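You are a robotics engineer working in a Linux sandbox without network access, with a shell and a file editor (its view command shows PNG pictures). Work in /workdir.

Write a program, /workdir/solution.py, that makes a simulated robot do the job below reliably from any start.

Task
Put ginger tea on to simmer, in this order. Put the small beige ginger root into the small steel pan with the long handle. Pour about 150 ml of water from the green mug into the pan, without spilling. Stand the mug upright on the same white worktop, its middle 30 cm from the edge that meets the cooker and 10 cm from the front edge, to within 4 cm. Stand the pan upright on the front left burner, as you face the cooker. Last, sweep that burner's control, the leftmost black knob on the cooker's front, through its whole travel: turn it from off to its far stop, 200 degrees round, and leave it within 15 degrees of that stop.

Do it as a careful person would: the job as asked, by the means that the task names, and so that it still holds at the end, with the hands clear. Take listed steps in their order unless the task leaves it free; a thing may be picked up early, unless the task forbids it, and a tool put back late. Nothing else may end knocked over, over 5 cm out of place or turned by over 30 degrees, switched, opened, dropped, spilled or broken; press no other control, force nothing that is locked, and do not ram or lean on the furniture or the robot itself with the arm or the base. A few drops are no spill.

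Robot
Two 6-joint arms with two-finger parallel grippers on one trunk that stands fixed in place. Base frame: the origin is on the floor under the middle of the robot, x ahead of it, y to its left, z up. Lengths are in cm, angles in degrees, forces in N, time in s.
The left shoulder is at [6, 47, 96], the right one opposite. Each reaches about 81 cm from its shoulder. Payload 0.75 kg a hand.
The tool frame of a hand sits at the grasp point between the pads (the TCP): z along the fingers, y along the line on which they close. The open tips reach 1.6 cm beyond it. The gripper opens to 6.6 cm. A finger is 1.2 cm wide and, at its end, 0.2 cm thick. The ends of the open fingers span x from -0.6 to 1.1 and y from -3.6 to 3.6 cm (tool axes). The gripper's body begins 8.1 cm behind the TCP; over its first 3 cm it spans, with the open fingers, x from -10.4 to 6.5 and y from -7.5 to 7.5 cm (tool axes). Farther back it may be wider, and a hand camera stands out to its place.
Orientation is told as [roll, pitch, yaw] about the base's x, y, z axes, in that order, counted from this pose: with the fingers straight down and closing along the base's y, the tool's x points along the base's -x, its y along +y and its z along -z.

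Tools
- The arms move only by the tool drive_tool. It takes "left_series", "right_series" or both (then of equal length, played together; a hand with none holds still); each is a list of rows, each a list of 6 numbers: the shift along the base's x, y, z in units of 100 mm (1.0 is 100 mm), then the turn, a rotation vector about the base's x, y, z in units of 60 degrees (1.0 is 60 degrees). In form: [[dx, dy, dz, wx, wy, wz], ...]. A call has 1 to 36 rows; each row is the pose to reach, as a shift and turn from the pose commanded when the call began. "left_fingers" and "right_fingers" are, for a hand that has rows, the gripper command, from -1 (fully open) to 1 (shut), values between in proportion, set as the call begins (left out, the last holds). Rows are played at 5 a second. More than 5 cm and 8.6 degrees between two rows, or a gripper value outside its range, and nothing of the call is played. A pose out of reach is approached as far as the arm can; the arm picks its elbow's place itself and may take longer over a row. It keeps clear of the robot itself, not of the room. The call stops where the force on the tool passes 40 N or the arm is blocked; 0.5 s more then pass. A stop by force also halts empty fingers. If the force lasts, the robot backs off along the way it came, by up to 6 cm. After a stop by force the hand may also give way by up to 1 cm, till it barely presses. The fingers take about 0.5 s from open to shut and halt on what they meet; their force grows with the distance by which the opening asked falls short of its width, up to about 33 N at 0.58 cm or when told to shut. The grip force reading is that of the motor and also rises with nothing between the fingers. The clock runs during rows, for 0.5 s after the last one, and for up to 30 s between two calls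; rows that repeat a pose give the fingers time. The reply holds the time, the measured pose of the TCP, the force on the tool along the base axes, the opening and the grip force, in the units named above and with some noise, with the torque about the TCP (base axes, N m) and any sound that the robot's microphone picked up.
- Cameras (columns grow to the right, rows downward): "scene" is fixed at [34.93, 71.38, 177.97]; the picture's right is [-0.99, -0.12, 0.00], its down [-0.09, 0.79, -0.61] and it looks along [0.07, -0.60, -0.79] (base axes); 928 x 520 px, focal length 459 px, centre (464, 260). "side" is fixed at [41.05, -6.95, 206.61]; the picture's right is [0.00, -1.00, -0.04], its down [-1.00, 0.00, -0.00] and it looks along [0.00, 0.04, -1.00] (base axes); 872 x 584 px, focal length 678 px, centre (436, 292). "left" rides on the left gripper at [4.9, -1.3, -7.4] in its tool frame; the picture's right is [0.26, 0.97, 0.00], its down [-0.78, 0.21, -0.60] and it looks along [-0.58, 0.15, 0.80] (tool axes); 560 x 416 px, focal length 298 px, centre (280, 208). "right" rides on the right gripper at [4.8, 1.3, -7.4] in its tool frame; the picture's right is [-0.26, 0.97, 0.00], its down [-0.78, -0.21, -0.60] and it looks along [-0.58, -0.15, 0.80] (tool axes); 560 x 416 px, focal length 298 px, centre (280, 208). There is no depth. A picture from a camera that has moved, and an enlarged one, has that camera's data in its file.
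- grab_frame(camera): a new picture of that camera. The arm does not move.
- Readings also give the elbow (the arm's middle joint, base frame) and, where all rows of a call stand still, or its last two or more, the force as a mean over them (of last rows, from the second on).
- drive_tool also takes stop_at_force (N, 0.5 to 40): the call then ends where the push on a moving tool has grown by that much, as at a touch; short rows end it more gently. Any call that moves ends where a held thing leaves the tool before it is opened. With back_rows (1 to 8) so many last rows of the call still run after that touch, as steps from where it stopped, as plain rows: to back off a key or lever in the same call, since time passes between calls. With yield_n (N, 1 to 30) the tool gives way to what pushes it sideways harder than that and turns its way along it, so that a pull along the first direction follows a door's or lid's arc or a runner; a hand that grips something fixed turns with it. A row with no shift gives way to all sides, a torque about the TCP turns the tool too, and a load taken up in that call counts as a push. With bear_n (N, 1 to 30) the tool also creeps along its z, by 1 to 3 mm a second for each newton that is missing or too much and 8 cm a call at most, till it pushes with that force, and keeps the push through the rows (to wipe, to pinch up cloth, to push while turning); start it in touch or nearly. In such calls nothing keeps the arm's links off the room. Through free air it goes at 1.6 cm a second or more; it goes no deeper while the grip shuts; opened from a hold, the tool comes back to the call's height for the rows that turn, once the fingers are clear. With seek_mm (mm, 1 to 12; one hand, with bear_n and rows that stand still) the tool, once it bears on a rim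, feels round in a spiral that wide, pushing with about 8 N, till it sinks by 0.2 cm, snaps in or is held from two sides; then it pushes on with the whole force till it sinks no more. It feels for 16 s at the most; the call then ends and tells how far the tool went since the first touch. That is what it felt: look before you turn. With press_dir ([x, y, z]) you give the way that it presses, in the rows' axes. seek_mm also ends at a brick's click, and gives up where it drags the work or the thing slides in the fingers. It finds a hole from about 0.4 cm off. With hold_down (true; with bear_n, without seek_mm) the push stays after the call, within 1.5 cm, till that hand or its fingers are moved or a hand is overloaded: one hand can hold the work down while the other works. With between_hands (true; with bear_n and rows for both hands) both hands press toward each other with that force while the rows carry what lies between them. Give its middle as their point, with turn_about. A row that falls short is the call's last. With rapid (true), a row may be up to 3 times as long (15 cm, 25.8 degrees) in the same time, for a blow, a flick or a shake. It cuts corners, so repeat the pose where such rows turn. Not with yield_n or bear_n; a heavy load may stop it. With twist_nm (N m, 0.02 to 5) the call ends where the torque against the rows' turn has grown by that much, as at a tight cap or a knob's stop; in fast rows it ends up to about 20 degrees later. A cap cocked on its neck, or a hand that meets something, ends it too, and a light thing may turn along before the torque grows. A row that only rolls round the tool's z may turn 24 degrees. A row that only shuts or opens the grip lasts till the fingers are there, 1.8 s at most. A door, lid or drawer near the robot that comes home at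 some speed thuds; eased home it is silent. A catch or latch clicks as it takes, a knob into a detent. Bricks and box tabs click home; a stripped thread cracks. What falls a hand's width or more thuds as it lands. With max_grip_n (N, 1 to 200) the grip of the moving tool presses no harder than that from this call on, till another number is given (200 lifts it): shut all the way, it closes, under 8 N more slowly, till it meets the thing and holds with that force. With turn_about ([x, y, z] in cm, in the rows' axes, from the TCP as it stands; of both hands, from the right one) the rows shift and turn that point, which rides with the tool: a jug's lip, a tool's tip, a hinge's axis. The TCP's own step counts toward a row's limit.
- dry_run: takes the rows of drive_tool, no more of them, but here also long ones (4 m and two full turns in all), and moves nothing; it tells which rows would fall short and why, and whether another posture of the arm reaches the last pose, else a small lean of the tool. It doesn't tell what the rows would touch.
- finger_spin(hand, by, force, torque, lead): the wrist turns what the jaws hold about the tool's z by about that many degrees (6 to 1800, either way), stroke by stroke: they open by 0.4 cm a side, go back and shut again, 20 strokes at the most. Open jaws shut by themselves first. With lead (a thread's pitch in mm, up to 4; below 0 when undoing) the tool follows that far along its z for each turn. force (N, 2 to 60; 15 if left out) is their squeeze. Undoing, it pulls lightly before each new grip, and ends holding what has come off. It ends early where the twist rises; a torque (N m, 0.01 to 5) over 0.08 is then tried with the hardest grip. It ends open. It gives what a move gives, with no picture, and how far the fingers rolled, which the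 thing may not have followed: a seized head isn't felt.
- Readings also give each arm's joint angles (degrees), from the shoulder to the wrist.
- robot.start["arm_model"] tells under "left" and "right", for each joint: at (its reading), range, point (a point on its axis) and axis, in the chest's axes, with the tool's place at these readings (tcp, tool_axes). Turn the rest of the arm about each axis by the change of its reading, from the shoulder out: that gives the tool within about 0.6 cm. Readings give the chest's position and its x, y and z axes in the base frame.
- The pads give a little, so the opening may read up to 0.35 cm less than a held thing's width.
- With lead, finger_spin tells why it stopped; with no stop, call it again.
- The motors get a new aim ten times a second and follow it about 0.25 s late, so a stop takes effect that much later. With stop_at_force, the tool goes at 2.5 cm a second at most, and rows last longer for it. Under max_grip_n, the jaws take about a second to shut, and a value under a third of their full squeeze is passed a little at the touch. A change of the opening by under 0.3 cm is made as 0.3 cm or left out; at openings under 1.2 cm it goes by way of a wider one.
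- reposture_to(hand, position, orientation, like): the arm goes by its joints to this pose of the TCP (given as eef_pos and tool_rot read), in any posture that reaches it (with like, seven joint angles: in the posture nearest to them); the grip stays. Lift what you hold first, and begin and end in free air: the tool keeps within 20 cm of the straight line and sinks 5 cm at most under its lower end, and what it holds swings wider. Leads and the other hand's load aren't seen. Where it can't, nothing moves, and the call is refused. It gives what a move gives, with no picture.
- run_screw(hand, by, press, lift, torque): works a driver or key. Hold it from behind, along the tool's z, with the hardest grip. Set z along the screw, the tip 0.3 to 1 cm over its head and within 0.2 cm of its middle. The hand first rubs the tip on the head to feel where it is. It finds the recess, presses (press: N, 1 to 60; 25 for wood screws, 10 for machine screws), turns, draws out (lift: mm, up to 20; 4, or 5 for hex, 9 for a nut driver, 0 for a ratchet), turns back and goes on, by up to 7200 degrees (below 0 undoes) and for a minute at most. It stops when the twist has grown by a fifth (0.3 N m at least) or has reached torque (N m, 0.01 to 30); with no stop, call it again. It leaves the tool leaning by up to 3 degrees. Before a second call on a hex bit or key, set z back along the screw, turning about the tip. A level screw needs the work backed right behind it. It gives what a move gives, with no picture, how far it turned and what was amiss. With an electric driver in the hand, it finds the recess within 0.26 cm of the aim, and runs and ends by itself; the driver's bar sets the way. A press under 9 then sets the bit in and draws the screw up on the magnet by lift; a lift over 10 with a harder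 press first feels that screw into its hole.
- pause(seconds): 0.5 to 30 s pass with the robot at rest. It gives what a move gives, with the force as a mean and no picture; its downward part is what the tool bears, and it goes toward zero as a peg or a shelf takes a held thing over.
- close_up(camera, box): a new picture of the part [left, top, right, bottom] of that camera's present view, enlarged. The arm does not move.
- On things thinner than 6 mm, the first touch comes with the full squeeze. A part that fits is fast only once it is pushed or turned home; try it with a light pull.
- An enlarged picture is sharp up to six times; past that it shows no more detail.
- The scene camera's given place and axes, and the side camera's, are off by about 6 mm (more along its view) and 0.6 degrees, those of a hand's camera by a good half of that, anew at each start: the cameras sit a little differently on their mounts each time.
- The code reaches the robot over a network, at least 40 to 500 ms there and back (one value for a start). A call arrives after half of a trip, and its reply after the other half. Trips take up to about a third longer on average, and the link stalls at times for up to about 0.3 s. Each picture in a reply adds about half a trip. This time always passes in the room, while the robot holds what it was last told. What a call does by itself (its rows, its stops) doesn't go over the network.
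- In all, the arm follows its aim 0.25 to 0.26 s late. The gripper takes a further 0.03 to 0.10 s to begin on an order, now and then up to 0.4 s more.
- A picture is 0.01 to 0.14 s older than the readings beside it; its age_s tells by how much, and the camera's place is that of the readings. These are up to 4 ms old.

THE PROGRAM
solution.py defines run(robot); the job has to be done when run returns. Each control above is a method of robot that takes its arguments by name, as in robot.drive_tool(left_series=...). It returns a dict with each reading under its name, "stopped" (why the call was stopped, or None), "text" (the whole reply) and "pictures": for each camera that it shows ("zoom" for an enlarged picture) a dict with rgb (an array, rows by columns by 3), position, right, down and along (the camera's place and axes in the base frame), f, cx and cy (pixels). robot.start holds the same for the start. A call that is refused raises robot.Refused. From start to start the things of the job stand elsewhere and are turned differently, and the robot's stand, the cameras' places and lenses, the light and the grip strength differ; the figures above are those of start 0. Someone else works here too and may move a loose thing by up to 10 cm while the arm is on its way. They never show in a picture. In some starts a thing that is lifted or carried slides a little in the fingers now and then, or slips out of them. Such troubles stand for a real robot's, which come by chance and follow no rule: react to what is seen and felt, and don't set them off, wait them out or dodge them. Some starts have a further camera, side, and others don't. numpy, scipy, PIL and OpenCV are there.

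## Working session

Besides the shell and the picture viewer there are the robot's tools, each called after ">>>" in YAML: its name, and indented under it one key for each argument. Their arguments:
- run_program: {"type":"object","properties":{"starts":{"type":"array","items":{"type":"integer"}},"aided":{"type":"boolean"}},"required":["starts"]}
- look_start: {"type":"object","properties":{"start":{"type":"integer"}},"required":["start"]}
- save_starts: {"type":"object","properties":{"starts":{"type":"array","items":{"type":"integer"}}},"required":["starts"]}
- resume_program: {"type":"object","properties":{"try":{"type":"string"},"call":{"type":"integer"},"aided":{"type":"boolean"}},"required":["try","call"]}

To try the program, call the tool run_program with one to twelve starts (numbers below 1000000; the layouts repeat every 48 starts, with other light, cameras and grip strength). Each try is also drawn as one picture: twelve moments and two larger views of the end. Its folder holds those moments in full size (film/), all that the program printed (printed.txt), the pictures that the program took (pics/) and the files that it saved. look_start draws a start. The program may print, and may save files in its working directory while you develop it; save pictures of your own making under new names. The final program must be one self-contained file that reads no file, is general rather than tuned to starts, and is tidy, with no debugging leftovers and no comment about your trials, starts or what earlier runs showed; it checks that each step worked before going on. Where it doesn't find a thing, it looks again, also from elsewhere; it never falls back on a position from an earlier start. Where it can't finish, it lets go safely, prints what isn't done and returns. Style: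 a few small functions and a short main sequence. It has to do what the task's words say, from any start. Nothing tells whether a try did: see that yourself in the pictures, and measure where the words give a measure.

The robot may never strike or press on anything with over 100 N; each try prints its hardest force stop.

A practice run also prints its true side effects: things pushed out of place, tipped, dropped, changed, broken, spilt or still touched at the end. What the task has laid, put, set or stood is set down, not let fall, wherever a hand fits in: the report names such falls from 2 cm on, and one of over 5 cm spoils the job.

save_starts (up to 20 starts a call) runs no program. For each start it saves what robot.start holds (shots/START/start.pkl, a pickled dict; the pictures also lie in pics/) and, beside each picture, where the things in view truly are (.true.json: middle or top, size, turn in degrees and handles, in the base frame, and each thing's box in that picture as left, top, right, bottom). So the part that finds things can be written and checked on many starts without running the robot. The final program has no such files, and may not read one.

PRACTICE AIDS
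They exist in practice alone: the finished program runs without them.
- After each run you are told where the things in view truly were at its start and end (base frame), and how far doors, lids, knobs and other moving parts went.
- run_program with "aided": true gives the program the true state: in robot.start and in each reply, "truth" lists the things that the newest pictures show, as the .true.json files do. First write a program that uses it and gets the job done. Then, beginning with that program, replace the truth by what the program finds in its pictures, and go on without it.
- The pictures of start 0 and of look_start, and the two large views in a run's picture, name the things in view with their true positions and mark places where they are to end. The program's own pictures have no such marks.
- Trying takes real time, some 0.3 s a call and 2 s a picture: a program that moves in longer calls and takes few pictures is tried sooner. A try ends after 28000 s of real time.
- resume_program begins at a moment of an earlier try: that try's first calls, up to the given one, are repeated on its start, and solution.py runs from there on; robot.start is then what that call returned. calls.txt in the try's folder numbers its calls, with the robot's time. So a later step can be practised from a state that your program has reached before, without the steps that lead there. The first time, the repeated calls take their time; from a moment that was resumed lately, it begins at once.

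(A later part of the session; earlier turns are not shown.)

```bash
cd /workdir; ls; ls src dev; wc -l src/*.py; cat dev/mk.sh; cat dev/sub.py; cat src/a_geom.py src/b_view.py
```

```text
__pycache__
dev
pics
runs
shots
solution.py
src
start0
dev:
a.png
b.png
common.py
e1.py
e10.py
e11.py
e12.py
e13.py
e14.py
e15.py
e16.py
e17.py
e18.py
e19.py
e2.py
e20.py
e21.py
e22.py
e3.py
e4.py
e5.py
e6.py
e7.py
e8.py
e9.py
ed.py
h_mug_pinch.py
level.py
lib0.py
list.py
list2.py
mk.sh
moved.py
o1.txt
o2.txt
pv.py
sub.py
t1.py
t10.py
t11.py
t2.py
t20.py
t21.py
t22.py
t23.py
t24.py
t25.py
t26.py
t27.py
t28.py
t29.py
t3.py
t30.py
t31.py
t32.py
t4.py
t5.py
t6.py
t7.py
t8.py
t9.py
v.py
x.py

src:
a_geom.py
b_view.py
c_models.py
d_arm.py
e_find.py
f_kitchen.py
g_ginger.py
h_mug.py
i_pan.py
k_knob.py
z_main.py
   85 src/a_geom.py
  251 src/b_view.py
  143 src/c_models.py
  267 src/d_arm.py
   30 src/e_find.py
   94 src/f_kitchen.py
   90 src/g_ginger.py
  171 src/h_mug.py
  100 src/i_pan.py
   63 src/k_knob.py
   40 src/z_main.py
 1334 total
#!/bin/bash
# mk.sh exp.py : src/[a-y]_*.py + dev/x.py + exp ; mk.sh dev : all + aids ; no argument: the final program
cd /workdir
if [ $# -eq 0 ]; then cat src/[a-z]_*.py | grep -v '#dbg$' > solution.py
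elif [ "$1" = dev ]; then cat src/[a-z]_*.py dev/x.py > solution.py
else cat src/[a-y]_*.py dev/x.py "$@" > solution.py; fi
python3 -m py_compile solution.py && echo built
def sub(p,a,b):
    p='/workdir/'+p; s=open(p).read(); assert s.count(a)>=1,(p,a[:60]); open(p,'w').write(s.replace(a,b))
"""Ginger tea: ginger into the pan, water from the mug, mug aside, pan on the burner, knob round.

Lengths are in cm, angles in degrees, places in the robot's base frame.
"""
import copy
from collections import namedtuple
from itertools import chain, product

import cv2
import numpy as np
from scipy import ndimage
from scipy.spatial import ConvexHull, cKDTree
from scipy.spatial.transform import Rotation

X, Y, Z = np.eye(3)
FINGERS_DOWN = np.diag([-1.0, 1.0, -1.0])

SHOULDERS = {"left": np.array([6.0, 47.0, 96.0]), "right": np.array([6.0, -47.0, 96.0])}
UPPER_ARM, FOREARM, HAND_LENGTH, ELBOW_OFFSET = 30.6, 30.0, 20.0, 11.25
FULL_STRETCH = 58.5
CAMERA_PLACE = np.array([4.9, 0, -7.4])
JOINT_RANGE = np.array([(-175, 175), (-104, 70), (0, 0), (2, 178), (-175, 175), (-105, 126), (-175, 175)])

WORKTOP_Z, GRATE_Z, CLEAR_Z = 91.4, 94.6, 108.0
MUG_RADIUS, MUG_BORE, MUG_HEIGHT, MUG_DEPTH, EAR_COURSE = 3.87, 3.5, 9.5, 8.9, 162
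HOOKED_AXES = Rotation.from_rotvec([62, -95, -72], degrees=True).as_matrix()
PAN_RADIUS, PAN_HEIGHT, HANDLE_COURSE = 6.8, 6.9, -125
DIAL_RADIUS, KNOB_TRAVEL = 3.1, 200


# ---------------------------------------------------------------- geometry

def norm(v):
    return np.linalg.norm(v, axis=-1)


def unit(v):
    v = np.asarray(v, float)
    return v / norm(v)[..., None]


def heading(angle):
    """Level unit vector(s) at this angle from the base's x axis."""
    a = np.radians(angle)
    return np.stack([np.cos(a), np.sin(a), np.zeros_like(a)], -1)


def bearing(v):
    return np.degrees(np.arctan2(v[1], v[0]))


def wrap(angle):
    return (angle + 180) % 360 - 180


def turn(vector):
    """Rotation matrix of a rotation vector."""
    return Rotation.from_rotvec(vector, degrees=True).as_matrix()


def turn_of(matrix):
    return Rotation.from_matrix(matrix).as_rotvec(degrees=True)


def angle_between(a, b):
    return np.degrees(np.arccos(np.clip(unit(a) @ unit(b), -1, 1)))


def swing_between(a, b):
    """The shortest rotation vector that turns one direction into another."""
    axis = np.cross(a, b)
    return axis / max(norm(axis), 1e-9) * angle_between(a, b)


def tool_axes(along, closing):
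    z = unit(along)
    y = unit(closing - z * (closing @ z))
    return np.column_stack([np.cross(y, z), y, z])


def aim(course, dip):
    """Tool axes that point along a course, dipped below level, the jaws closing level."""
    d = np.radians(dip)
    return tool_axes(heading(course) * np.cos(d) - Z * np.sin(d), heading(course + 90))


# ---------------------------------------------------------------- pictures

def sample(image, pixels):
    return ndimage.map_coordinates(image, [pixels[..., 1] - 0.5, pixels[..., 0] - 0.5], order=1, mode="nearest")


class View:
    """A picture with its camera; `hidden` marks the pixels that the hand's own fingers cover."""

    def __init__(self, picture):
        self.rgb = np.asarray(picture["rgb"], np.float32)
        self.eye = np.array(picture["position"], float)
        self.axes = np.array([picture[k] for k in ("right", "down", "along")], float)
        self.f, self.centre = picture["f"], np.array([picture["cx"], picture["cy"]], float)
        self.size = np.array(self.rgb.shape[1::-1])
        self.hidden = np.zeros(self.rgb.shape[:2], np.uint8)
        self.maps = {}

    def project(self, points):
        c = (points - self.eye) @ self.axes.T
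        return self.centre + self.f * c[..., :2] / np.maximum(c[..., 2:], 0.05)

    def rays(self, pixels):
        return unit((pixels - self.centre) / self.f @ self.axes[:2] + self.axes[2])

    def scale(self, points):
        """Pixels to the cm at these points."""
        return self.f / np.maximum((points - self.eye) @ self.axes[2], 1.0)

    def box(self, place, radius):
        """A part of the picture, of the picture's shape, that holds this much round a place."""
        half = np.minimum(radius * self.scale(place) * self.size / self.size[1], self.size / 2)
        middle = np.clip(self.project(place), half, self.size - half)
        return np.r_[middle - half, middle + half].round().astype(int).tolist()

    def shows(self, pixels):
        inside = np.all((pixels > 1) & (pixels < self.size - 1), -1)
        u, v = np.moveaxis(np.clip(pixels, 0, self.size - 1).astype(int), -1, 0)
        return inside & (self.hidden[v, u] == 0)

    def read(self, quality, pixels):
        """How green, dark, ... the picture is at these pixels, for the light that falls there."""
        if quality not in self.maps:
            light = cv2.blur(self.rgb.mean(2), (61, 61)) + 25
            self.maps[quality] = QUALITIES[quality](*np.moveaxis(cv2.GaussianBlur(self.rgb, (0, 0), 0.7), -1, 0)) / light
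        return sample(self.maps[quality], pixels)

    def without_cooker(self, corner):
        """The same view with all to the right of the worktop hidden."""
        view = copy.copy(self)
        rays = self.rays(np.dstack(np.meshgrid(*(np.arange(n) + 0.5 for n in self.size))))
        beside = self.eye[1] + rays[..., 1] * (corner[2] - self.eye[2]) / np.minimum(rays[..., 2], -1e-3)
        view.hidden = self.hidden | (beside < corner[1] + 0.8)
        return view

    def hide(self, points):
        outline = self.project(points).clip(-5000, 5000).astype(np.int32)
        cv2.fillConvexPoly(self.hidden, cv2.convexHull(outline), 1)

    def hide_fingers(self, tcp, axes, opening):
        ribs = [(1.8, -0.8, 0.8, -0.15, 0.45), (-3.5, -3.5, 2.3, 0.2, 2.7), (-5.5, -4.6, 3.1, 0.4, 3.1),
                (-7.0, -4.6, 3.0, 0.5, 3.1)]
        for side in (-1, 1):
            corners = np.array([(x, side * (opening / 2 + y), z)
                                for z, *box in ribs for x in box[:2] for y in box[2:]])
            self.hide(tcp + corners @ axes.T)
        smooth = cv2.medianBlur(self.rgb.astype(np.uint8), 5).astype(float)
        grey = (smooth.max(2) < 150) & (np.ptp(smooth, axis=2) < 12 + 0.33 * smooth.max(2))
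        self.hidden = cv2.dilate(cv2.dilate(self.hidden, np.ones((9, 9))) & grey, np.ones((9, 9)))

    def rotate(self, rotation, pivot):
        self.eye = pivot + rotation @ (self.eye - pivot)
        self.axes = self.axes @ rotation.T


QUALITIES = {
    "green": lambda r, g, b: 3 * np.maximum(g - r, -0.1 * g),
    "dark": lambda r, g, b: -0.45 * (r + g + b),
    "tan": lambda r, g, b: 2.5 * np.minimum(0.8 * r - b, 4 * (g - 0.5 * r)),
    "pale": lambda r, g, b: 3 * r,
    "white": lambda r, g, b: 1.3 * np.minimum(np.minimum(r, g), b),
}


def squaring_turn(view, doubt):
    """The rotation that makes the room's straight edges in a view run along the base axes."""
    grey = np.sqrt(view.rgb.mean(2) * 255).astype(np.uint8)
    found = cv2.createLineSegmentDetector().detect(grey)[0]
    if found is None:
        return np.eye(3)
    ends = found.reshape(-1, 2, 2) + 0.5
    length = norm(ends[:, 1] - ends[:, 0])
    keep = (length > 12) & view.shows(ends.mean(1))
    if keep.sum() < 5:
        return np.eye(3)
    rays, length = view.rays(ends[keep]), length[keep]
    normals = unit(np.cross(rays[:, 0], rays[:, 1]))
    noise = np.hypot(0.5 / length, 0.004)[:, None] * np.sqrt(1 - unit(rays.sum(1)) ** 2).clip(0.2)
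    doubt = np.radians(doubt)
    steps = np.linspace(-2.4, 2.4, 15) * doubt
    tries = np.stack(np.meshgrid(steps, steps, steps), -1).reshape(-1, 3)
    misses = (normals + np.cross(tries[:, None], normals)) / (noise + 0.17 * doubt)
    votes = np.exp(-0.5 * (misses ** 2).min(2)) @ np.minimum(length, 80)
    best = Rotation.from_rotvec(tries[np.argmax(votes * np.exp(-0.02 * (norm(tries) / doubt) ** 2))])
    each = np.arange(len(normals))
    for width in (4, 3, 3, 2, 1.5, 1.5, 1.5):
        n = best.apply(normals)
        axis = np.abs(n / noise).argmin(1)
        miss = (n / noise)[each, axis]
        slope = np.cross(n, np.eye(3)[axis]) / noise[each, axis, None]
        weighted = slope.T / (1 + (miss / width) ** 2) ** 2
        step = np.linalg.solve(weighted @ slope + np.eye(3) / doubt ** 2,
                               weighted @ miss + best.as_rotvec() / doubt ** 2)
        best = Rotation.from_rotvec(-step) * best
    return best.as_matrix()


# ---------------------------------------------------------------- fitting outlines to pictures
# A pose is [x, y, z, yaw, lean about x, lean about y]. A model takes the camera's place in the
# thing's own frame and gives the edges seen from there.

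Edge = namedtuple("Edge", "points inward seen quality")


def axes_of(pose):
    return turn([pose[4], pose[5], 0]) @ turn(Z * pose[3])


def pose_of(place, axes):
    lean = swing_between(Z, axes[:, 2])
    return np.r_[place, bearing(turn(-lean) @ axes[:, 0]), lean[:2]]


def curve_edge(points, inward, eye, quality, seen=True):
    """An edge along a curve; the quality is higher on the side that `inward` points to."""
    across = unit(np.cross(np.gradient(points, axis=0), points - eye))
    across *= np.where((across * inward).sum(1) < 0, -1, 1)[:, None]
    return Edge(points, across, np.broadcast_to(seen, len(points)), quality)


def bar_edges(spine, half_width, half_depth, eye, quality):
    """Both sides of a bar of oval section whose spine lies in the x-z plane."""
    along = unit(np.gradient(spine, axis=0))
    across = unit(np.cross(along, spine - eye))
    reach = np.hypot(half_width * across[:, 1], half_depth * (across * np.cross(along, Y)).sum(1))
    return [Edge(spine + s * reach[:, None] * across, -s * across, np.ones(len(spine), bool), quality)
            for s in (1, -1)]


def hull_edge(points, eye, quality):
    """The outline of a convex body."""
    sight = aim(bearing(points.mean(0) - eye), angle_between(Z, points.mean(0) - eye) - 90)
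    local = (points - eye) @ sight
    flat = local[:, :2] / np.maximum(local[:, 2:], 0.5)
    corners = ConvexHull(flat).vertices
    corners = np.r_[corners, corners[0]]
    length = np.r_[0, np.cumsum(norm(np.diff(flat[corners], axis=0)))]
    at = np.linspace(0, length[-1], 48, endpoint=False)
    outline = np.column_stack([np.interp(at, length, column) for column in points[corners].T])
    return curve_edge(outline, points.mean(0) - outline, eye, quality)


def resample(table, count):
    table = np.array(table, float)
    at = np.linspace(0, len(table) - 1, count)
    return np.column_stack([np.interp(at, np.arange(len(table)), column) for column in table.T])


def placed_edges(view, model, pose):
    axes = axes_of(pose)
    return [Edge(pose[:3] + e.points @ axes.T, e.inward @ axes.T, e.seen, e.quality)
            for e in model((view.eye - pose[:3]) @ axes)]


def contrast(view, model, pose, shifts, margin):
    """For each shift of the pose, how plainly the picture shows the model's outline (at most 1)."""
    total, count, expected = 0, 0, 0
    for edge in placed_edges(view, model, pose):
        points, step = edge.points[edge.seen] + shifts[:, None], margin * edge.inward[edge.seen]
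        inner, outer = view.project(points + step), view.project(points - step)
        rise = view.read(edge.quality.strip("~"), inner) - view.read(edge.quality.strip("~"), outer)
        rise = 0.5 * np.tanh(np.abs(rise) * 3) if "~" in edge.quality else np.tanh(rise * 1.5)
        shown = view.shows(inner) & view.shows(outer)
        total, count, expected = total + (rise * shown).sum(1), count + shown.sum(1), expected + len(edge.seen)
    return total / np.maximum(0.5 * (count + expected), 1)


def grid(reach, step):
    """Shifts of up to `reach` along x, y and z."""
    lines = [np.arange(-int(r / s), int(r / s) + 1) * s for r, s in zip(reach, np.broadcast_to(step, 3))]
    return np.stack(np.meshgrid(*lines), -1).reshape(-1, 3)


def candidates(view, model, pose, shifts, yaws, margin, count):
    """The best few, well apart, of all these shifts and turns of a pose."""
    poses = [pose + np.r_[0, 0, 0, yaw, 0, 0] for yaw in yaws]
    scores = np.array([contrast(view, model, p, shifts, margin) for p in poses])
    found = []
    for _ in range(count):
        i, j = np.unravel_index(scores.argmax(), scores.shape)
        found.append(poses[i] + np.r_[shifts[j], 0, 0, 0])
        scores[:, norm(shifts - shifts[j]) < 1.5] = -1
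    return found


def search(view, model, pose, shifts, yaws, margin):
    return candidates(view, model, pose, shifts, yaws, margin, 1)[0]


def edge_offsets(view, edge, reach):
    """How far inward of each point of an edge the picture has a step, and how clear that is."""
    offsets = np.linspace(-1.5, 1.5, 31) * reach
    pixels = view.project(edge.points[:, None] + offsets[:, None] * edge.inward[:, None])
    profile = view.read(edge.quality.strip("~"), pixels)
    width = np.clip(1.0 / np.median(view.scale(edge.points)) / (0.1 * reach), 1.2, 4)
    rise = ndimage.gaussian_filter1d(profile, width, order=1, mode="nearest") * width * 2.5
    rise = np.abs(rise) if "~" in edge.quality else rise
    peak = (rise * np.exp(-0.5 * (offsets / reach) ** 2))[:, 2:-2].argmax(1) + 2
    before, at, after = (rise[np.arange(len(peak)), peak + k] for k in (-1, 0, 1))
    exact = peak + np.clip(0.5 * (after - before) / np.maximum(2 * at - before - after, 1e-6), -1, 1)
    clear = np.clip((at - 0.05) / 0.15, 0, 1)
    return (exact - 15) * 0.1 * reach, clear, edge.seen & view.shows(pixels[:, 10:21]).all(1)


def fit(views, model, pose, doubt, reach=0.8):
    """Settles a pose on the edges in the views. Gives it with the share of the outline that agrees."""
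    start, doubt = np.array(pose, float), np.array(doubt, float)
    pose, free = start.copy(), np.flatnonzero(doubt)
    for reach in reach * np.array([1, 1, 0.7, 0.5, 0.35, 0.25, 0.25]):
        slopes, misses, weights, counted, seen = [], [], [], [], 0
        spins = np.radians([turn_of(axes_of(pose + 0.01 * step) @ axes_of(pose).T) * 100 for step in np.eye(6)[3:]])
        for view in views:
            for edge in placed_edges(view, model, pose):
                near = max(reach, 2 / np.median(view.scale(edge.points)))
                miss, clear, shown = edge_offsets(view, edge, near)
                slopes.append(np.c_[edge.inward, np.cross(edge.points - pose[:3], edge.inward) @ spins.T][:, free])
                misses.append(miss)
                weights.append(clear * shown / (1 + (2 * miss / near) ** 2) ** 2)
                counted.append(shown)
                seen += edge.seen.sum()
        slope, miss, weight = np.vstack(slopes), np.concatenate(misses), np.concatenate(weights)
        weighted, prior = slope.T * weight / 0.15 ** 2, 1 / doubt[free] ** 2
        pose[free] += np.linalg.solve(weighted @ slope + np.diag(prior),
                                      weighted @ miss - prior * (pose - start)[free])
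    return pose, weight.sum() / max(np.concatenate(counted).sum(), 0.5 * seen)


def best_fit(view, model, poses, doubt, reach):
    return max((fit([view], model, pose, doubt, reach) for pose in poses), key=lambda found: found[1])
```

```bash
cd /workdir; cat src/c_models.py src/d_arm.py
```

```text
# ---------------------------------------------------------------- the things' shapes

MUG_EAR = resample([(4.3, 0, 7.7), (5.3, 0, 8.05), (6.3, 0, 7.75), (6.95, 0, 6.8), (7.15, 0, 5.5),
                    (6.75, 0, 4.1), (6.0, 0, 3.0), (5.2, 0, 2.3), (4.3, 0, 1.95)], 17)
PAN_GRIP = resample([(9.4, 0, 5.5, 1.2), (11, 0, 5.95, 1.15), (13, 0, 6.5, 1.33), (15, 0, 7.1, 1.48),
                     (17, 0, 7.65, 1.52), (19, 0, 8.2, 1.5), (20.3, 0, 8.55, 1.4)], 22)
PAN_GRIP_SKIN = np.vstack([[x, 0, z] + heading(np.arange(0, 360, 15)) @ [wide * Y, wide * (0.7 * Z - 0.2 * X), 0 * X]
                           for x, _, z, wide in [*PAN_GRIP[::3], (21.2, 0, 8.8, 0.95), (21.7, 0, 8.95, 0.3)]])


def before_cylinder(points, eye, radius, height):
    """Which points have an upright cylinder on their line of sight, before or behind them."""
    ray = points - eye
    nearest = -(ray[:, :2] @ eye[:2]) / (ray[:, :2] ** 2).sum(1)
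    rise = np.where(np.abs(ray[:, 2]) < 1e-6, 1e-6, ray[:, 2])
    ends = np.sort(np.column_stack([-eye[2] / rise, (height - eye[2]) / rise]), 1)
    t = np.clip(nearest, ends[:, 0], ends[:, 1])
    return norm(eye[:2] + t[:, None] * ray[:, :2]) < radius


def mug_body(eye):
    facing = bearing(eye)
    half = np.degrees(np.arccos(MUG_RADIUS / max(norm(eye[:2]), MUG_RADIUS + 0.1)))
    heights = np.linspace(1, MUG_HEIGHT - 0.5, 14)[:, None] * Z
    edges = [curve_edge(MUG_RADIUS * heading(a) + heights, -heading(a), eye, "green")
             for a in (facing - half, facing + half)]
    front = heading(facing + np.linspace(-0.9, 0.9, 20) * half)
    around = heading(facing + np.linspace(-180, 180, 36, endpoint=False))
    if eye[2] > -2.5:
        foot = curve_edge(3.32 * front + 0.55 * Z, Z, eye, "green")
        edges.append(foot._replace(points=foot.points - 0.55 * foot.inward))
    else:
        edges.append(curve_edge(3.35 * around, around, eye, "green"))
    if eye[2] > MUG_HEIGHT + 1.5:
        edges.append(curve_edge(3.75 * around + MUG_HEIGHT * Z, around, eye, "green"))
    else:
        edges.append(curve_edge(3.85 * front + (MUG_HEIGHT - 0.05) * Z, -Z, eye, "green"))
    return edges


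def mug_ear(eye):
    return [e._replace(seen=~before_cylinder(e.points, eye, MUG_RADIUS + 0.2, MUG_HEIGHT))
            for e in bar_edges(MUG_EAR, 0.75, 0.45, eye, "green")]


def mug_model(eye):
    return mug_body(eye) + mug_ear(eye)


def pan_handle(eye):
    edges = bar_edges(PAN_GRIP[:, :3], PAN_GRIP[:, 3], 1.05, eye, "dark")
    arc = np.radians(np.linspace(20, 160, 6))
    root = np.column_stack([9.1 - 0.25 * np.sin(arc), 1.1 * np.cos(arc), 5.4 + 0.9 * np.sin(arc)])
    return edges + [curve_edge(root, X, eye, "dark")]


def pan_handle_end_on(eye):
    return [hull_edge(PAN_GRIP_SKIN, eye, "dark")]


def pan_bowl(eye, spout=0.0):
    angles = np.linspace(-180, 180, 48, endpoint=False)
    spout = spout * np.exp(-((angles + 90) / 17) ** 2)
    rim = (PAN_RADIUS + spout)[:, None] * heading(angles) + PAN_HEIGHT * Z
    far = heading(bearing(eye) + 180 + np.linspace(-70, 70, 16))
    floor = 6.1 * far + 0.5 * Z
    at_rim = floor + (eye - floor) * (PAN_HEIGHT - 0.5) / max(eye[2] - 0.5, 0.1)
    return [curve_edge(rim, -heading(angles), eye, "~dark"),
            curve_edge(floor, Z, eye, "~dark", norm(at_rim[:, :2]) < 6)]


def pan_model(eye):
    return pan_handle(eye) + pan_bowl(eye, spout=0.85)


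def ginger_model(eye):
    around = heading(np.linspace(0, 360, 28, endpoint=False))
    radii, centre = np.array([3.2, 1.35, 1.05]), 1.05 * Z
    towards = unit((eye - centre) / radii)
    side = unit(np.cross(towards, X + 0.01 * Y))
    ring = around[:, :1] * side + around[:, 1:2] * np.cross(towards, side)
    return [curve_edge(centre + ring * radii, -ring * radii, eye, "tan")]


def burner_model(eye):
    """The part of a burner's pale ring that its cap doesn't hide."""
    around = heading(bearing(eye) + np.linspace(-120, 120, 42))
    return [curve_edge(5.6 * around, -around, eye, "pale")]


def corner_model(eye):
    """The worktop's corner between its front edge and the cooker."""
    run = np.linspace(1, 32, 32)[:, None]
    slab = 2.9 * Z * (eye[0] < 0)
    return [curve_edge(run * X + 0.4 * Y, Y, eye, "white"), curve_edge(run * Y - slab, X + Z * (eye[0] < 0), eye, "white")]


def dial_model(eye):
    """The dial plate of a cooker knob; z is the knob's axis, x is up. Its foot is lost against a dark gap."""
    around = heading(np.linspace(-140, 140, 41))
    return [curve_edge(DIAL_RADIUS * around + 0.2 * Z, -around, eye, "dark")]


def mark_model(eye):
    """The yellow mark on a knob's bar."""
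    line = np.linspace(0.6, 1.6, 12)[:, None] * X + 2.9 * Z
    return [curve_edge(line + 0.14 * s * Y, -s * Y, eye, "tan") for s in (1, -1)]


# ---------------------------------------------------------------- keeping clear

def block(xs, ys, zs):
    lines = [np.linspace(low, high, int((high - low) / 1.2) + 2) for low, high in (xs, ys, zs)]
    return np.stack(np.meshgrid(*lines), -1).reshape(-1, 3)


def tube(radius, low, high):
    return np.vstack([radius * heading(np.arange(0, 360, 50 / radius)) + z * Z for z in np.arange(high, low - 0.1, -0.95)])


def hand_cloud(opening):
    """Points on the gripper, in its tool frame."""
    finger = np.vstack([block((-wide, wide + 0.2), (opening / 2, opening / 2 + thick), (z, z))
                        for z, wide, thick in resample([(1.6, 0.6, 0.2), (-2.4, 2, 1.8), (-6.4, 3, 2.7)], 9)])
    return np.vstack([finger, finger * [1, -1, 1], block((-3, 3), (-7.7, 7.7), (-11, -7.2)),
                      block((4, 6.5), (-2.4, 2.4), (-9.3, -6.8)), block((-10.4, -3), (-2.5, 2.5), (-14, -9)),
                      block((-3, 3), (-2.5, 2.5), (-20, -11))])


GINGER_CLOUD = np.vstack([block((-3.3, 3.3), (-0.7, 0.7), (0.7, 1.6)), block((-2, 2), (-1.4, 1.4), (0, 2.2))])
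MUG_CLOUD = np.vstack([tube(MUG_RADIUS, 0, MUG_HEIGHT), *(MUG_EAR + [0.5, y, 0] for y in (-0.8, 0.8))])
PAN_CLOUD = np.vstack([tube(PAN_RADIUS, 0, PAN_HEIGHT), block((-1, 1), (-7.6, -7.6), (PAN_HEIGHT, PAN_HEIGHT)),
                       block((7, 9), (-1, 1), (6.2, 6.2)), *(PAN_GRIP[:, :3] + [0, y, 1] for y in (-1.2, 0, 1.2))])


def placed(cloud, pose):
    return pose[:3] + cloud @ axes_of(pose).T


def clearance(cloud, obstacles):
    """The least distance, counted up to 2 cm, from a cloud of points to a tree of obstacles."""
    return min(obstacles.query(cloud, distance_upper_bound=2)[0].min(), 2)


# ---------------------------------------------------------------- the arms

class Setback(Exception):
    """A step has gone wrong and has to be begun again."""


def postures(side, place, axes):
    """Both sets of joint angles (wrist bent either way) that reach a pose; none if it is too far."""
    mirror = -1 if side == "left" else 1
    span = span_of(side, place, axes)
    reach = norm(span)
    if not 9 < reach < UPPER_ARM + FOREARM - 0.3:
        return []
    lift, fold = (np.degrees(np.arccos((a * a + reach * reach - b * b) / (2 * a * reach)))
                  for a, b in ((UPPER_ARM, FOREARM), (FOREARM, UPPER_ARM)))
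    waist, lean = bearing(span), angle_between(Z, span)
    at_wrist = (turn(Z * waist) @ turn(Y * (lean + fold))).T @ axes
    bend = angle_between(Z, at_wrist[:, 2])
    first = bearing(at_wrist[:, 2])
    last = bearing((turn(Z * first) @ turn(Y * bend)).T @ at_wrist[:, 0])
    return [np.array([mirror * waist, lean - lift - ELBOW_OFFSET, 0, lift + fold + ELBOW_OFFSET,
                      mirror * wrap(first + flip), sign * bend, mirror * wrap(last + flip)])
            for flip, sign in ((0, 1), (180, -1))]


def leeway(joints):
    """Degrees that the joint nearest to its stop has left."""
    return np.delete(np.minimum(joints - JOINT_RANGE[:, 0], JOINT_RANGE[:, 1] - joints), 2).min()


def wrist_ease(joints):
    return np.minimum(joints - JOINT_RANGE[:, 0], JOINT_RANGE[:, 1] - joints)[4:].min()


def span_of(side, place, axes):
    """From the shoulder to the wrist."""
    return place - HAND_LENGTH * axes[:, 2] - SHOULDERS[side]


def in_reach(side, place, axes):
    return (norm(span_of(side, place, axes)) < FULL_STRETCH - 0.2
            and any(leeway(joints) > 5 for joints in postures(side, place, axes)))


def drawn_in(side, place, axes):
    """The place itself or, if it is too far, the nearest one on its level that the arm stretches to."""
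    span = span_of(side, place, axes)
    excess = norm(span[:2]) - np.sqrt(max(FULL_STRETCH ** 2 - span[2] ** 2, 0))
    return place - max(excess, 0) * heading(bearing(span))


def first_in_reach(side, poses):
    for pose in poses:
        if in_reach(side, *pose):
            return pose
    raise Setback(f"the {side} arm can't reach")


def between(start, end, step, swing):
    """Poses from one to another, the last included, at most `step` and `swing` apart."""
    rotation = turn_of(end[1] @ start[1].T)
    count = int(np.ceil(max(norm(end[0] - start[0]) / step, norm(rotation) / swing, 1)))
    return [(start[0] + share * (end[0] - start[0]), turn(share * rotation) @ start[1])
            for share in np.arange(1, count + 1) / count]


class Hand:
    """An arm with its gripper and camera. `skew` is what the tool is truly turned beyond its reading."""

    def __init__(self, robot, side, readings):
        self.robot, self.side, self.readings = robot, side, readings
        self.skew = np.eye(3)
        self.load = self.hold = self.taken_at = None

    def call(self, control, **arguments):
        reply = getattr(self.robot, control)(**arguments)
        self.readings.update(reply)
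        return reply

    def reading(self, name):
        return np.array(self.readings[f"{self.side}_{name}"], float)

    @property
    def place(self):
        return self.reading("eef_pos")

    @property
    def read_axes(self):
        return Rotation.from_euler("xyz", self.reading("tool_rot"), degrees=True).as_matrix() @ FINGERS_DOWN

    @property
    def axes(self):
        return self.read_axes @ self.skew

    @property
    def opening(self):
        return float(self.reading("grip_width"))

    @property
    def span(self):
        return span_of(self.side, self.place, self.axes)

    def note_hold(self, pose):
        """Remembers how the thing at this pose sits in the hand."""
        self.hold = self.axes.T @ (pose[:3] - self.place), self.axes.T @ axes_of(pose)

    def held_pose(self, slip=np.eye(3)):
        return pose_of(self.place + self.axes @ slip @ self.hold[0], self.axes @ slip @ self.hold[1])

    def bringing(self, place, axes):
        """The tool's pose that has the held thing at this place, with these axes."""
        tool = axes @ self.hold[1].T
        return place - tool @ self.hold[0], tool

    def play(self, poses, **options):
        """Plays poses as rows, from where the tool is. Tells whether they all ran."""
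        place, axes = self.place, self.axes
        for first in range(0, len(poses), 36):
            part = poses[first:first + 36]
            rows = [np.r_[(p - place) / 10, turn_of(a @ axes.T) / 60].tolist() for p, a in part]
            if self.call("drive_tool", **{f"{self.side}_series": rows}, **options)["stopped"]:
                print('STOP', self.readings['stopped'][:75])  #dbg
                self.check_load()
                return False
            if norm(turn_of(part[-1][1] @ self.axes.T)) > 6: print('SHORT', self.reading('joint angles').round())  #dbg
            place, axes = part[-1]
        self.check_load()
        return True

    def move(self, place, axes=None, speed=12.0, within=4.0, **options):
        """Goes straight to a pose and makes up for sag till it is `within` so many cm of it."""
        axes = self.axes if axes is None else axes
        goal = drawn_in(self.side, place, axes), axes
        stops = 0
        for _ in range(5):
            poses = between((self.place, self.axes), goal, speed / 5, min(0.6 * speed, 8))
            stopped = not self.play(poses + poses[-1:], **options)
            miss = max(norm(goal[0] - self.place), norm(turn_of(goal[1] @ self.axes.T)) / 4)
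            if miss < within or stopped and "stop_at_force" in options:
                return
            stops += stopped
            if stops > (3 if self.load else 1):
                raise Setback(f"the {self.side} arm is blocked")
            if stopped and self.load and norm(self.span) > 42 and self.place[2] > self.taken_at[0][2] + 2:
                self.fold()

    def fold(self):
        """Draws a loaded arm in, first raising the shoulder and then bending the elbow.

        Were both done at once with the arm stretched, the joints' friction would read as a collision.
        """
        span, axes = self.span, self.axes
        high, eased = (self.place - span + turn(angle * unit(np.cross(span, Z))) @ span * 1.005 for angle in (15, 10))
        corners = [(place, axes) for place in (self.place, high, eased, np.r_[eased[:2], self.place[2] + 1])]
        self.play([pose for start, end in zip(corners, corners[1:]) for pose in between(start, end, 1.4, 8)])
        print('folded', norm(span).round(1), norm(self.span).round(1), self.place, self.reading('wrist_force'))  #dbg

    def swing_to(self, place, axes):
        """Goes through free air by the joints, into the posture that is farthest from their stops."""
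        place = drawn_in(self.side, place, axes @ self.skew.T)
        like = max(postures(self.side, place, axes @ self.skew.T), key=wrist_ease)
        orientation = Rotation.from_matrix(axes @ self.skew.T @ FINGERS_DOWN).as_euler("xyz", degrees=True)
        return not self.call("reposture_to", hand=self.side, position=place.tolist(), orientation=orientation.tolist(),
                             like=like.tolist())["stopped"]

    def travel(self, place, axes):
        """Rises clear of the things on the worktop, crosses over, and comes down to a pose."""
        if self.place[2] < CLEAR_Z - 1:
            self.move(np.r_[self.place[:2], CLEAR_Z])
        self.swing_to(np.r_[place[:2], max(place[2], CLEAR_Z)], axes)
        self.move(place, axes, within=0.6)

    def park(self):
        place = SHOULDERS[self.side] + [22, 0, 20]
        if norm(self.place - place) > 4:
            self.travel(place, FINGERS_DOWN)

    def hover(self, target, distance, dip, aside=0.12):
        """Has the camera look at a place past the fingers, as steeply as the arm can, up to `dip`."""
        course = bearing(target - SHOULDERS[self.side])
        ahead = distance * np.array([-0.11, aside if self.side == "left" else -aside, 1])
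        self.travel(*first_in_reach(self.side, [(target - aim(course, d) @ ahead, aim(course, d))
                                                for d in range(dip, 25, -3)]))

    def overlook(self, target, distance):
        """Has the camera, rolled above the fingers, look down between them at a place beyond the arm's reach."""
        course = bearing(target - SHOULDERS[self.side])

        def pose(dip):
            sight = aim(course, dip)[:, 2]
            axes = turn(130 * sight) @ aim(course, dip + 22)
            return target - distance * sight - axes @ CAMERA_PLACE, axes
        self.travel(*first_in_reach(self.side, map(pose, range(48, 10, -3))))

    def touch(self, direction, force, rows):
        """Creeps on until the tool bears lightly on something. Gives how far it went."""
        place = self.place
        self.play([(place, self.axes)] * rows, bear_n=force, press_dir=unit(direction).tolist())
        return (self.place - place) @ unit(direction)

    def fingers(self, opening, rows=3, **options):
        command = float(np.clip(1 - opening / 3.3, -1, 1))
        self.play([(self.place, self.axes)] * rows, **{f"{self.side}_fingers": command}, **options)
        return self.opening

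    def check_load(self):
        if self.load and self.opening < self.load.least_width:
            name, self.load = self.load.name, None
            raise Setback(f"the {name} isn't between the fingers")

    def grasp(self, thing, pose, force):
        """Shuts the fingers on the thing that stands at this pose."""
        self.fingers(0, rows=8, max_grip_n=force)
        self.note_hold(pose)
        self.load, self.taken_at = thing, (self.place, self.axes)
        self.check_load()

    def set_down(self, place, axes):
        """Carries the load over a pose of the tool and lowers it till it stands."""
        self.move(np.r_[place[:2], max(self.place[2], place[2] + 6)], axes, speed=8, within=1.5)
        self.move(place + 6 * Z, axes, speed=6, within=0.5)
        self.move(place + 1.5 * Z, axes, speed=2.5, within=0.6, stop_at_force=35)
        print('over', self.place - place, self.reading('wrist_force'))  #dbg
        self.move(place - 0.3 * Z, axes, speed=2, stop_at_force=35)
        print('further', self.place - place, self.reading('wrist_force'))  #dbg

    def withdraw(self):
        """Puts a load back where it was taken, draws the open fingers back, and parks."""
        if self.load:
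            place, axes = self.taken_at
            self.move(np.r_[self.place[:2], max(self.place[2] + 3, place[2] + 7)], axes, speed=6)
            self.set_down(place, axes)
        if self.place[2] < CLEAR_Z:
            self.let_go(-8 * self.axes[:, 2])
        elif self.opening < 6:
            self.fingers(6.6)
        self.park()

    def let_go(self, away):
        """Opens as far as the load needs, draws back, and opens fully."""
        load, self.load = self.load, None
        self.fingers(max(load.free_width if load else 2.3, self.opening + 0.5), rows=4)
        self.move(self.place + away, speed=6)
        self.fingers(6.6)

    def close_up(self, view, place, radius):
        """An enlarged picture of what lies round a place in the view just taken."""
        zoomed = View(self.call("close_up", camera=self.side, box=view.box(place, radius))["pictures"]["zoom"])
        zoomed.hide_fingers(self.place, self.read_axes, self.opening)
        zoomed.rotate(self.axes @ self.read_axes.T, self.place)
        return zoomed

    def look(self, level=True):
        """A picture of the hand's camera, set square by the room's edges."""
        view = View(self.call("grab_frame", camera=self.side)["pictures"][self.side])
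        view.hide_fingers(self.place, self.read_axes, self.opening)
        if level:
            self.skew = self.read_axes.T @ squaring_turn(view, 3.0) @ self.read_axes
        view.rotate(self.axes @ self.read_axes.T, self.place)
        return view

    def hide_load(self, view):
        if self.load:
            view.hide(placed(1.08 * self.load.cloud, self.held_pose()))
        return view
```

```bash
cd /workdir; cat src/e_find.py src/f_kitchen.py
```

```text
# ---------------------------------------------------------------- finding things

# `body` is the part of `model` that is sought first, turned by each of `yaws`, to within `margin`.
Thing = namedtuple("Thing", "name body model cloud yaws margin sure least_width free_width")
MUG = Thing("mug", mug_body, mug_model, MUG_CLOUD, [0], 0.7, 0.33, 0.35, 2.3)
PAN = Thing("pan", pan_bowl, pan_model, PAN_CLOUD, [0], 0.3, 0.42, 1.0, 6.6)
BOWL = PAN._replace(model=pan_bowl, sure=0.38)
GINGER = Thing("ginger", ginger_model, ginger_model, GINGER_CLOUD, range(0, 180, 15), 0.6, 0.45, 1.0, 4.2)


def find(view, thing, near, shifts, height_doubt):
    """The pose of a thing that stands at one of these shifts from a pose, or None."""
    spots = candidates(view, thing.body, np.r_[near[:4], 0, 0], shifts, thing.yaws, thing.margin, 6)
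    if thing.model is not thing.body:
        around = grid((1.8 * thing.margin,) * 2 + (0,), 0.6 * thing.margin + 0.1)
        spots = [search(view, thing.model, spot, around, range(0, 360, 5), 0.38) for spot in spots]
    pose, score = best_fit(view, thing.model, spots, [2, 2, height_doubt, 15 * (thing is not BOWL), 0, 0], 0.6)
    pose[3] = wrap(pose[3])
    LOG.append((thing.name, pose, score))  #dbg
    return pose if score > thing.sure * (0.75 if height_doubt else 1) else None


def find_corner(view):
    pose = search(view, corner_model, np.r_[38, -5, WORKTOP_Z, 0, 0, 0], grid((20, 35, 0), 0.7), [0], 0.8)
    pose, score = fit([view], corner_model, pose, [2, 2, 0, 0, 0, 0])
    LOG.append(('corner', pose, score))  #dbg
    return pose[:3] if score > 0.3 else None
LOG = []  #dbg


class Kitchen:
    """The hands, the fixed cameras, where the things were last seen, and the worktop's corner at the cooker."""

    def __init__(self, robot):
        readings = dict(robot.start)
        self.left, self.right = Hand(robot, "left", readings), Hand(robot, "right", readings)
        self.cameras = [name for name in ("scene", "side") if name in robot.start["pictures"]]
        self.corner = self.burner = self.pan_goal = None
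        self.poses = {}
        self.water_to_keep = None

    def fixed_views(self, place, radius):
        """Each fixed camera's enlarged picture of what lies round a place."""
        for camera in self.cameras:
            whole = View(self.left.call("grab_frame", camera=camera)["pictures"][camera])
            view = View(self.left.call("close_up", camera=camera, box=whole.box(place, radius))["pictures"]["zoom"])
            view.rotate(squaring_turn(whole, 0.5), view.eye)
            yield view

    def hand_views(self, places):
        """Pictures from the left hand, which looks at each of these places in turn."""
        for place in places:
            self.left.hover(place, 26, 75)
            yield self.left.look()

    def find(self, view, thing, near, reach, height_doubt=0.0):
        """The pose of a thing within reach (x, y) of a pose, or None. On the dark cooker, the pan's handle is lost."""
        shifts = grid((*reach, 0), 1.15 * thing.margin)
        if near[1] < self.corner[1] - 5:
            return find(view, BOWL, near, shifts, height_doubt)
        x, y, _ = (near[:3] + shifts - self.corner).T
        shifts = shifts[(x > 0) & (y > 0) & (x < (37 if thing.name == "pan" else 27))]
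        return find(view.without_cooker(self.corner) if thing is PAN else view, thing, near, shifts, height_doubt)

    def survey(self):
        for hand in (self.left, self.right):
            hand.park()
        ahead = np.array([48.0, 8, WORKTOP_Z])
        for view in chain(self.fixed_views(ahead, 50), self.hand_views([ahead - 15 * Y, ahead])):
            self.corner = find_corner(view)
            if self.corner is not None:
                return self.locate(GINGER, MUG, PAN)
        raise Setback("the worktop's corner wasn't found")

    def locate(self, *things):
        """Seeks things all over the worktop, from one viewpoint after another."""
        for hand in (self.left, self.right):
            hand.park()
        middle = np.r_[self.corner + [18, 22, 0], 0]
        spots = [self.corner + [x, y, 0] for x, y in ((12, 20), (22, 12), (12, 35))]
        for view in chain(self.fixed_views(middle[:3], 30), self.hand_views(spots)):
            found = {thing.name: self.find(view, thing, middle, (18, 22)) for thing in things}
            print('locate', [(n, p[:4], round(float(s), 2)) for n, p, s in LOG[-len(things):]])  #dbg
            self.poses.update({name: pose for name, pose in found.items() if pose is not None})
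            things = [thing for thing in things if found[thing.name] is None]
            if not things:
                return
        raise Setback(f"the {things[0].name} wasn't found")

    def inspect(self, hand, thing, go_and_look):
        """Takes a near look at a thing, following it if it has been moved. Gives its pose and the view."""
        for _ in range(5):
            expected = self.poses[thing.name]
            view = go_and_look(expected)
            seen = self.find(view, thing, expected, (11, 11), 1.0)
            print('inspect', LOG[-1][0], LOG[-1][1][:4], round(LOG[-1][2], 2), turn_of(hand.skew))  #dbg
            if seen is None and hand.load:
                break
            if seen is None:
                self.locate(PAN if thing is BOWL else thing)
            elif norm(seen[:2] - expected[:2]) > 3:
                self.poses[thing.name] = np.r_[seen[:2], expected[2], seen[3:]]
            else:
                self.poses[thing.name] = seen
                return seen, view
        raise Setback(f"the {thing.name} doesn't show from near by")

    def look_down(self, hand, thing, spot, distance, dip, aside=0.12):
        """Inspects a thing from above, aiming at a spot given in its own frame."""
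        def go_and_look(pose):
            hand.hover(placed(spot, pose), distance, dip, aside)
            return hand.hide_load(hand.look())
        return self.inspect(hand, thing, go_and_look)

    def overlook_pan(self):
        def go_and_look(pose):
            self.right.overlook(pose[:3] + 12 * Z, 34)
            return self.right.look()
        self.inspect(self.right, PAN, go_and_look)

    def obstacles(self, *things):
        return cKDTree(np.vstack([placed(thing.cloud, self.poses[thing.name]) for thing in things]))
```

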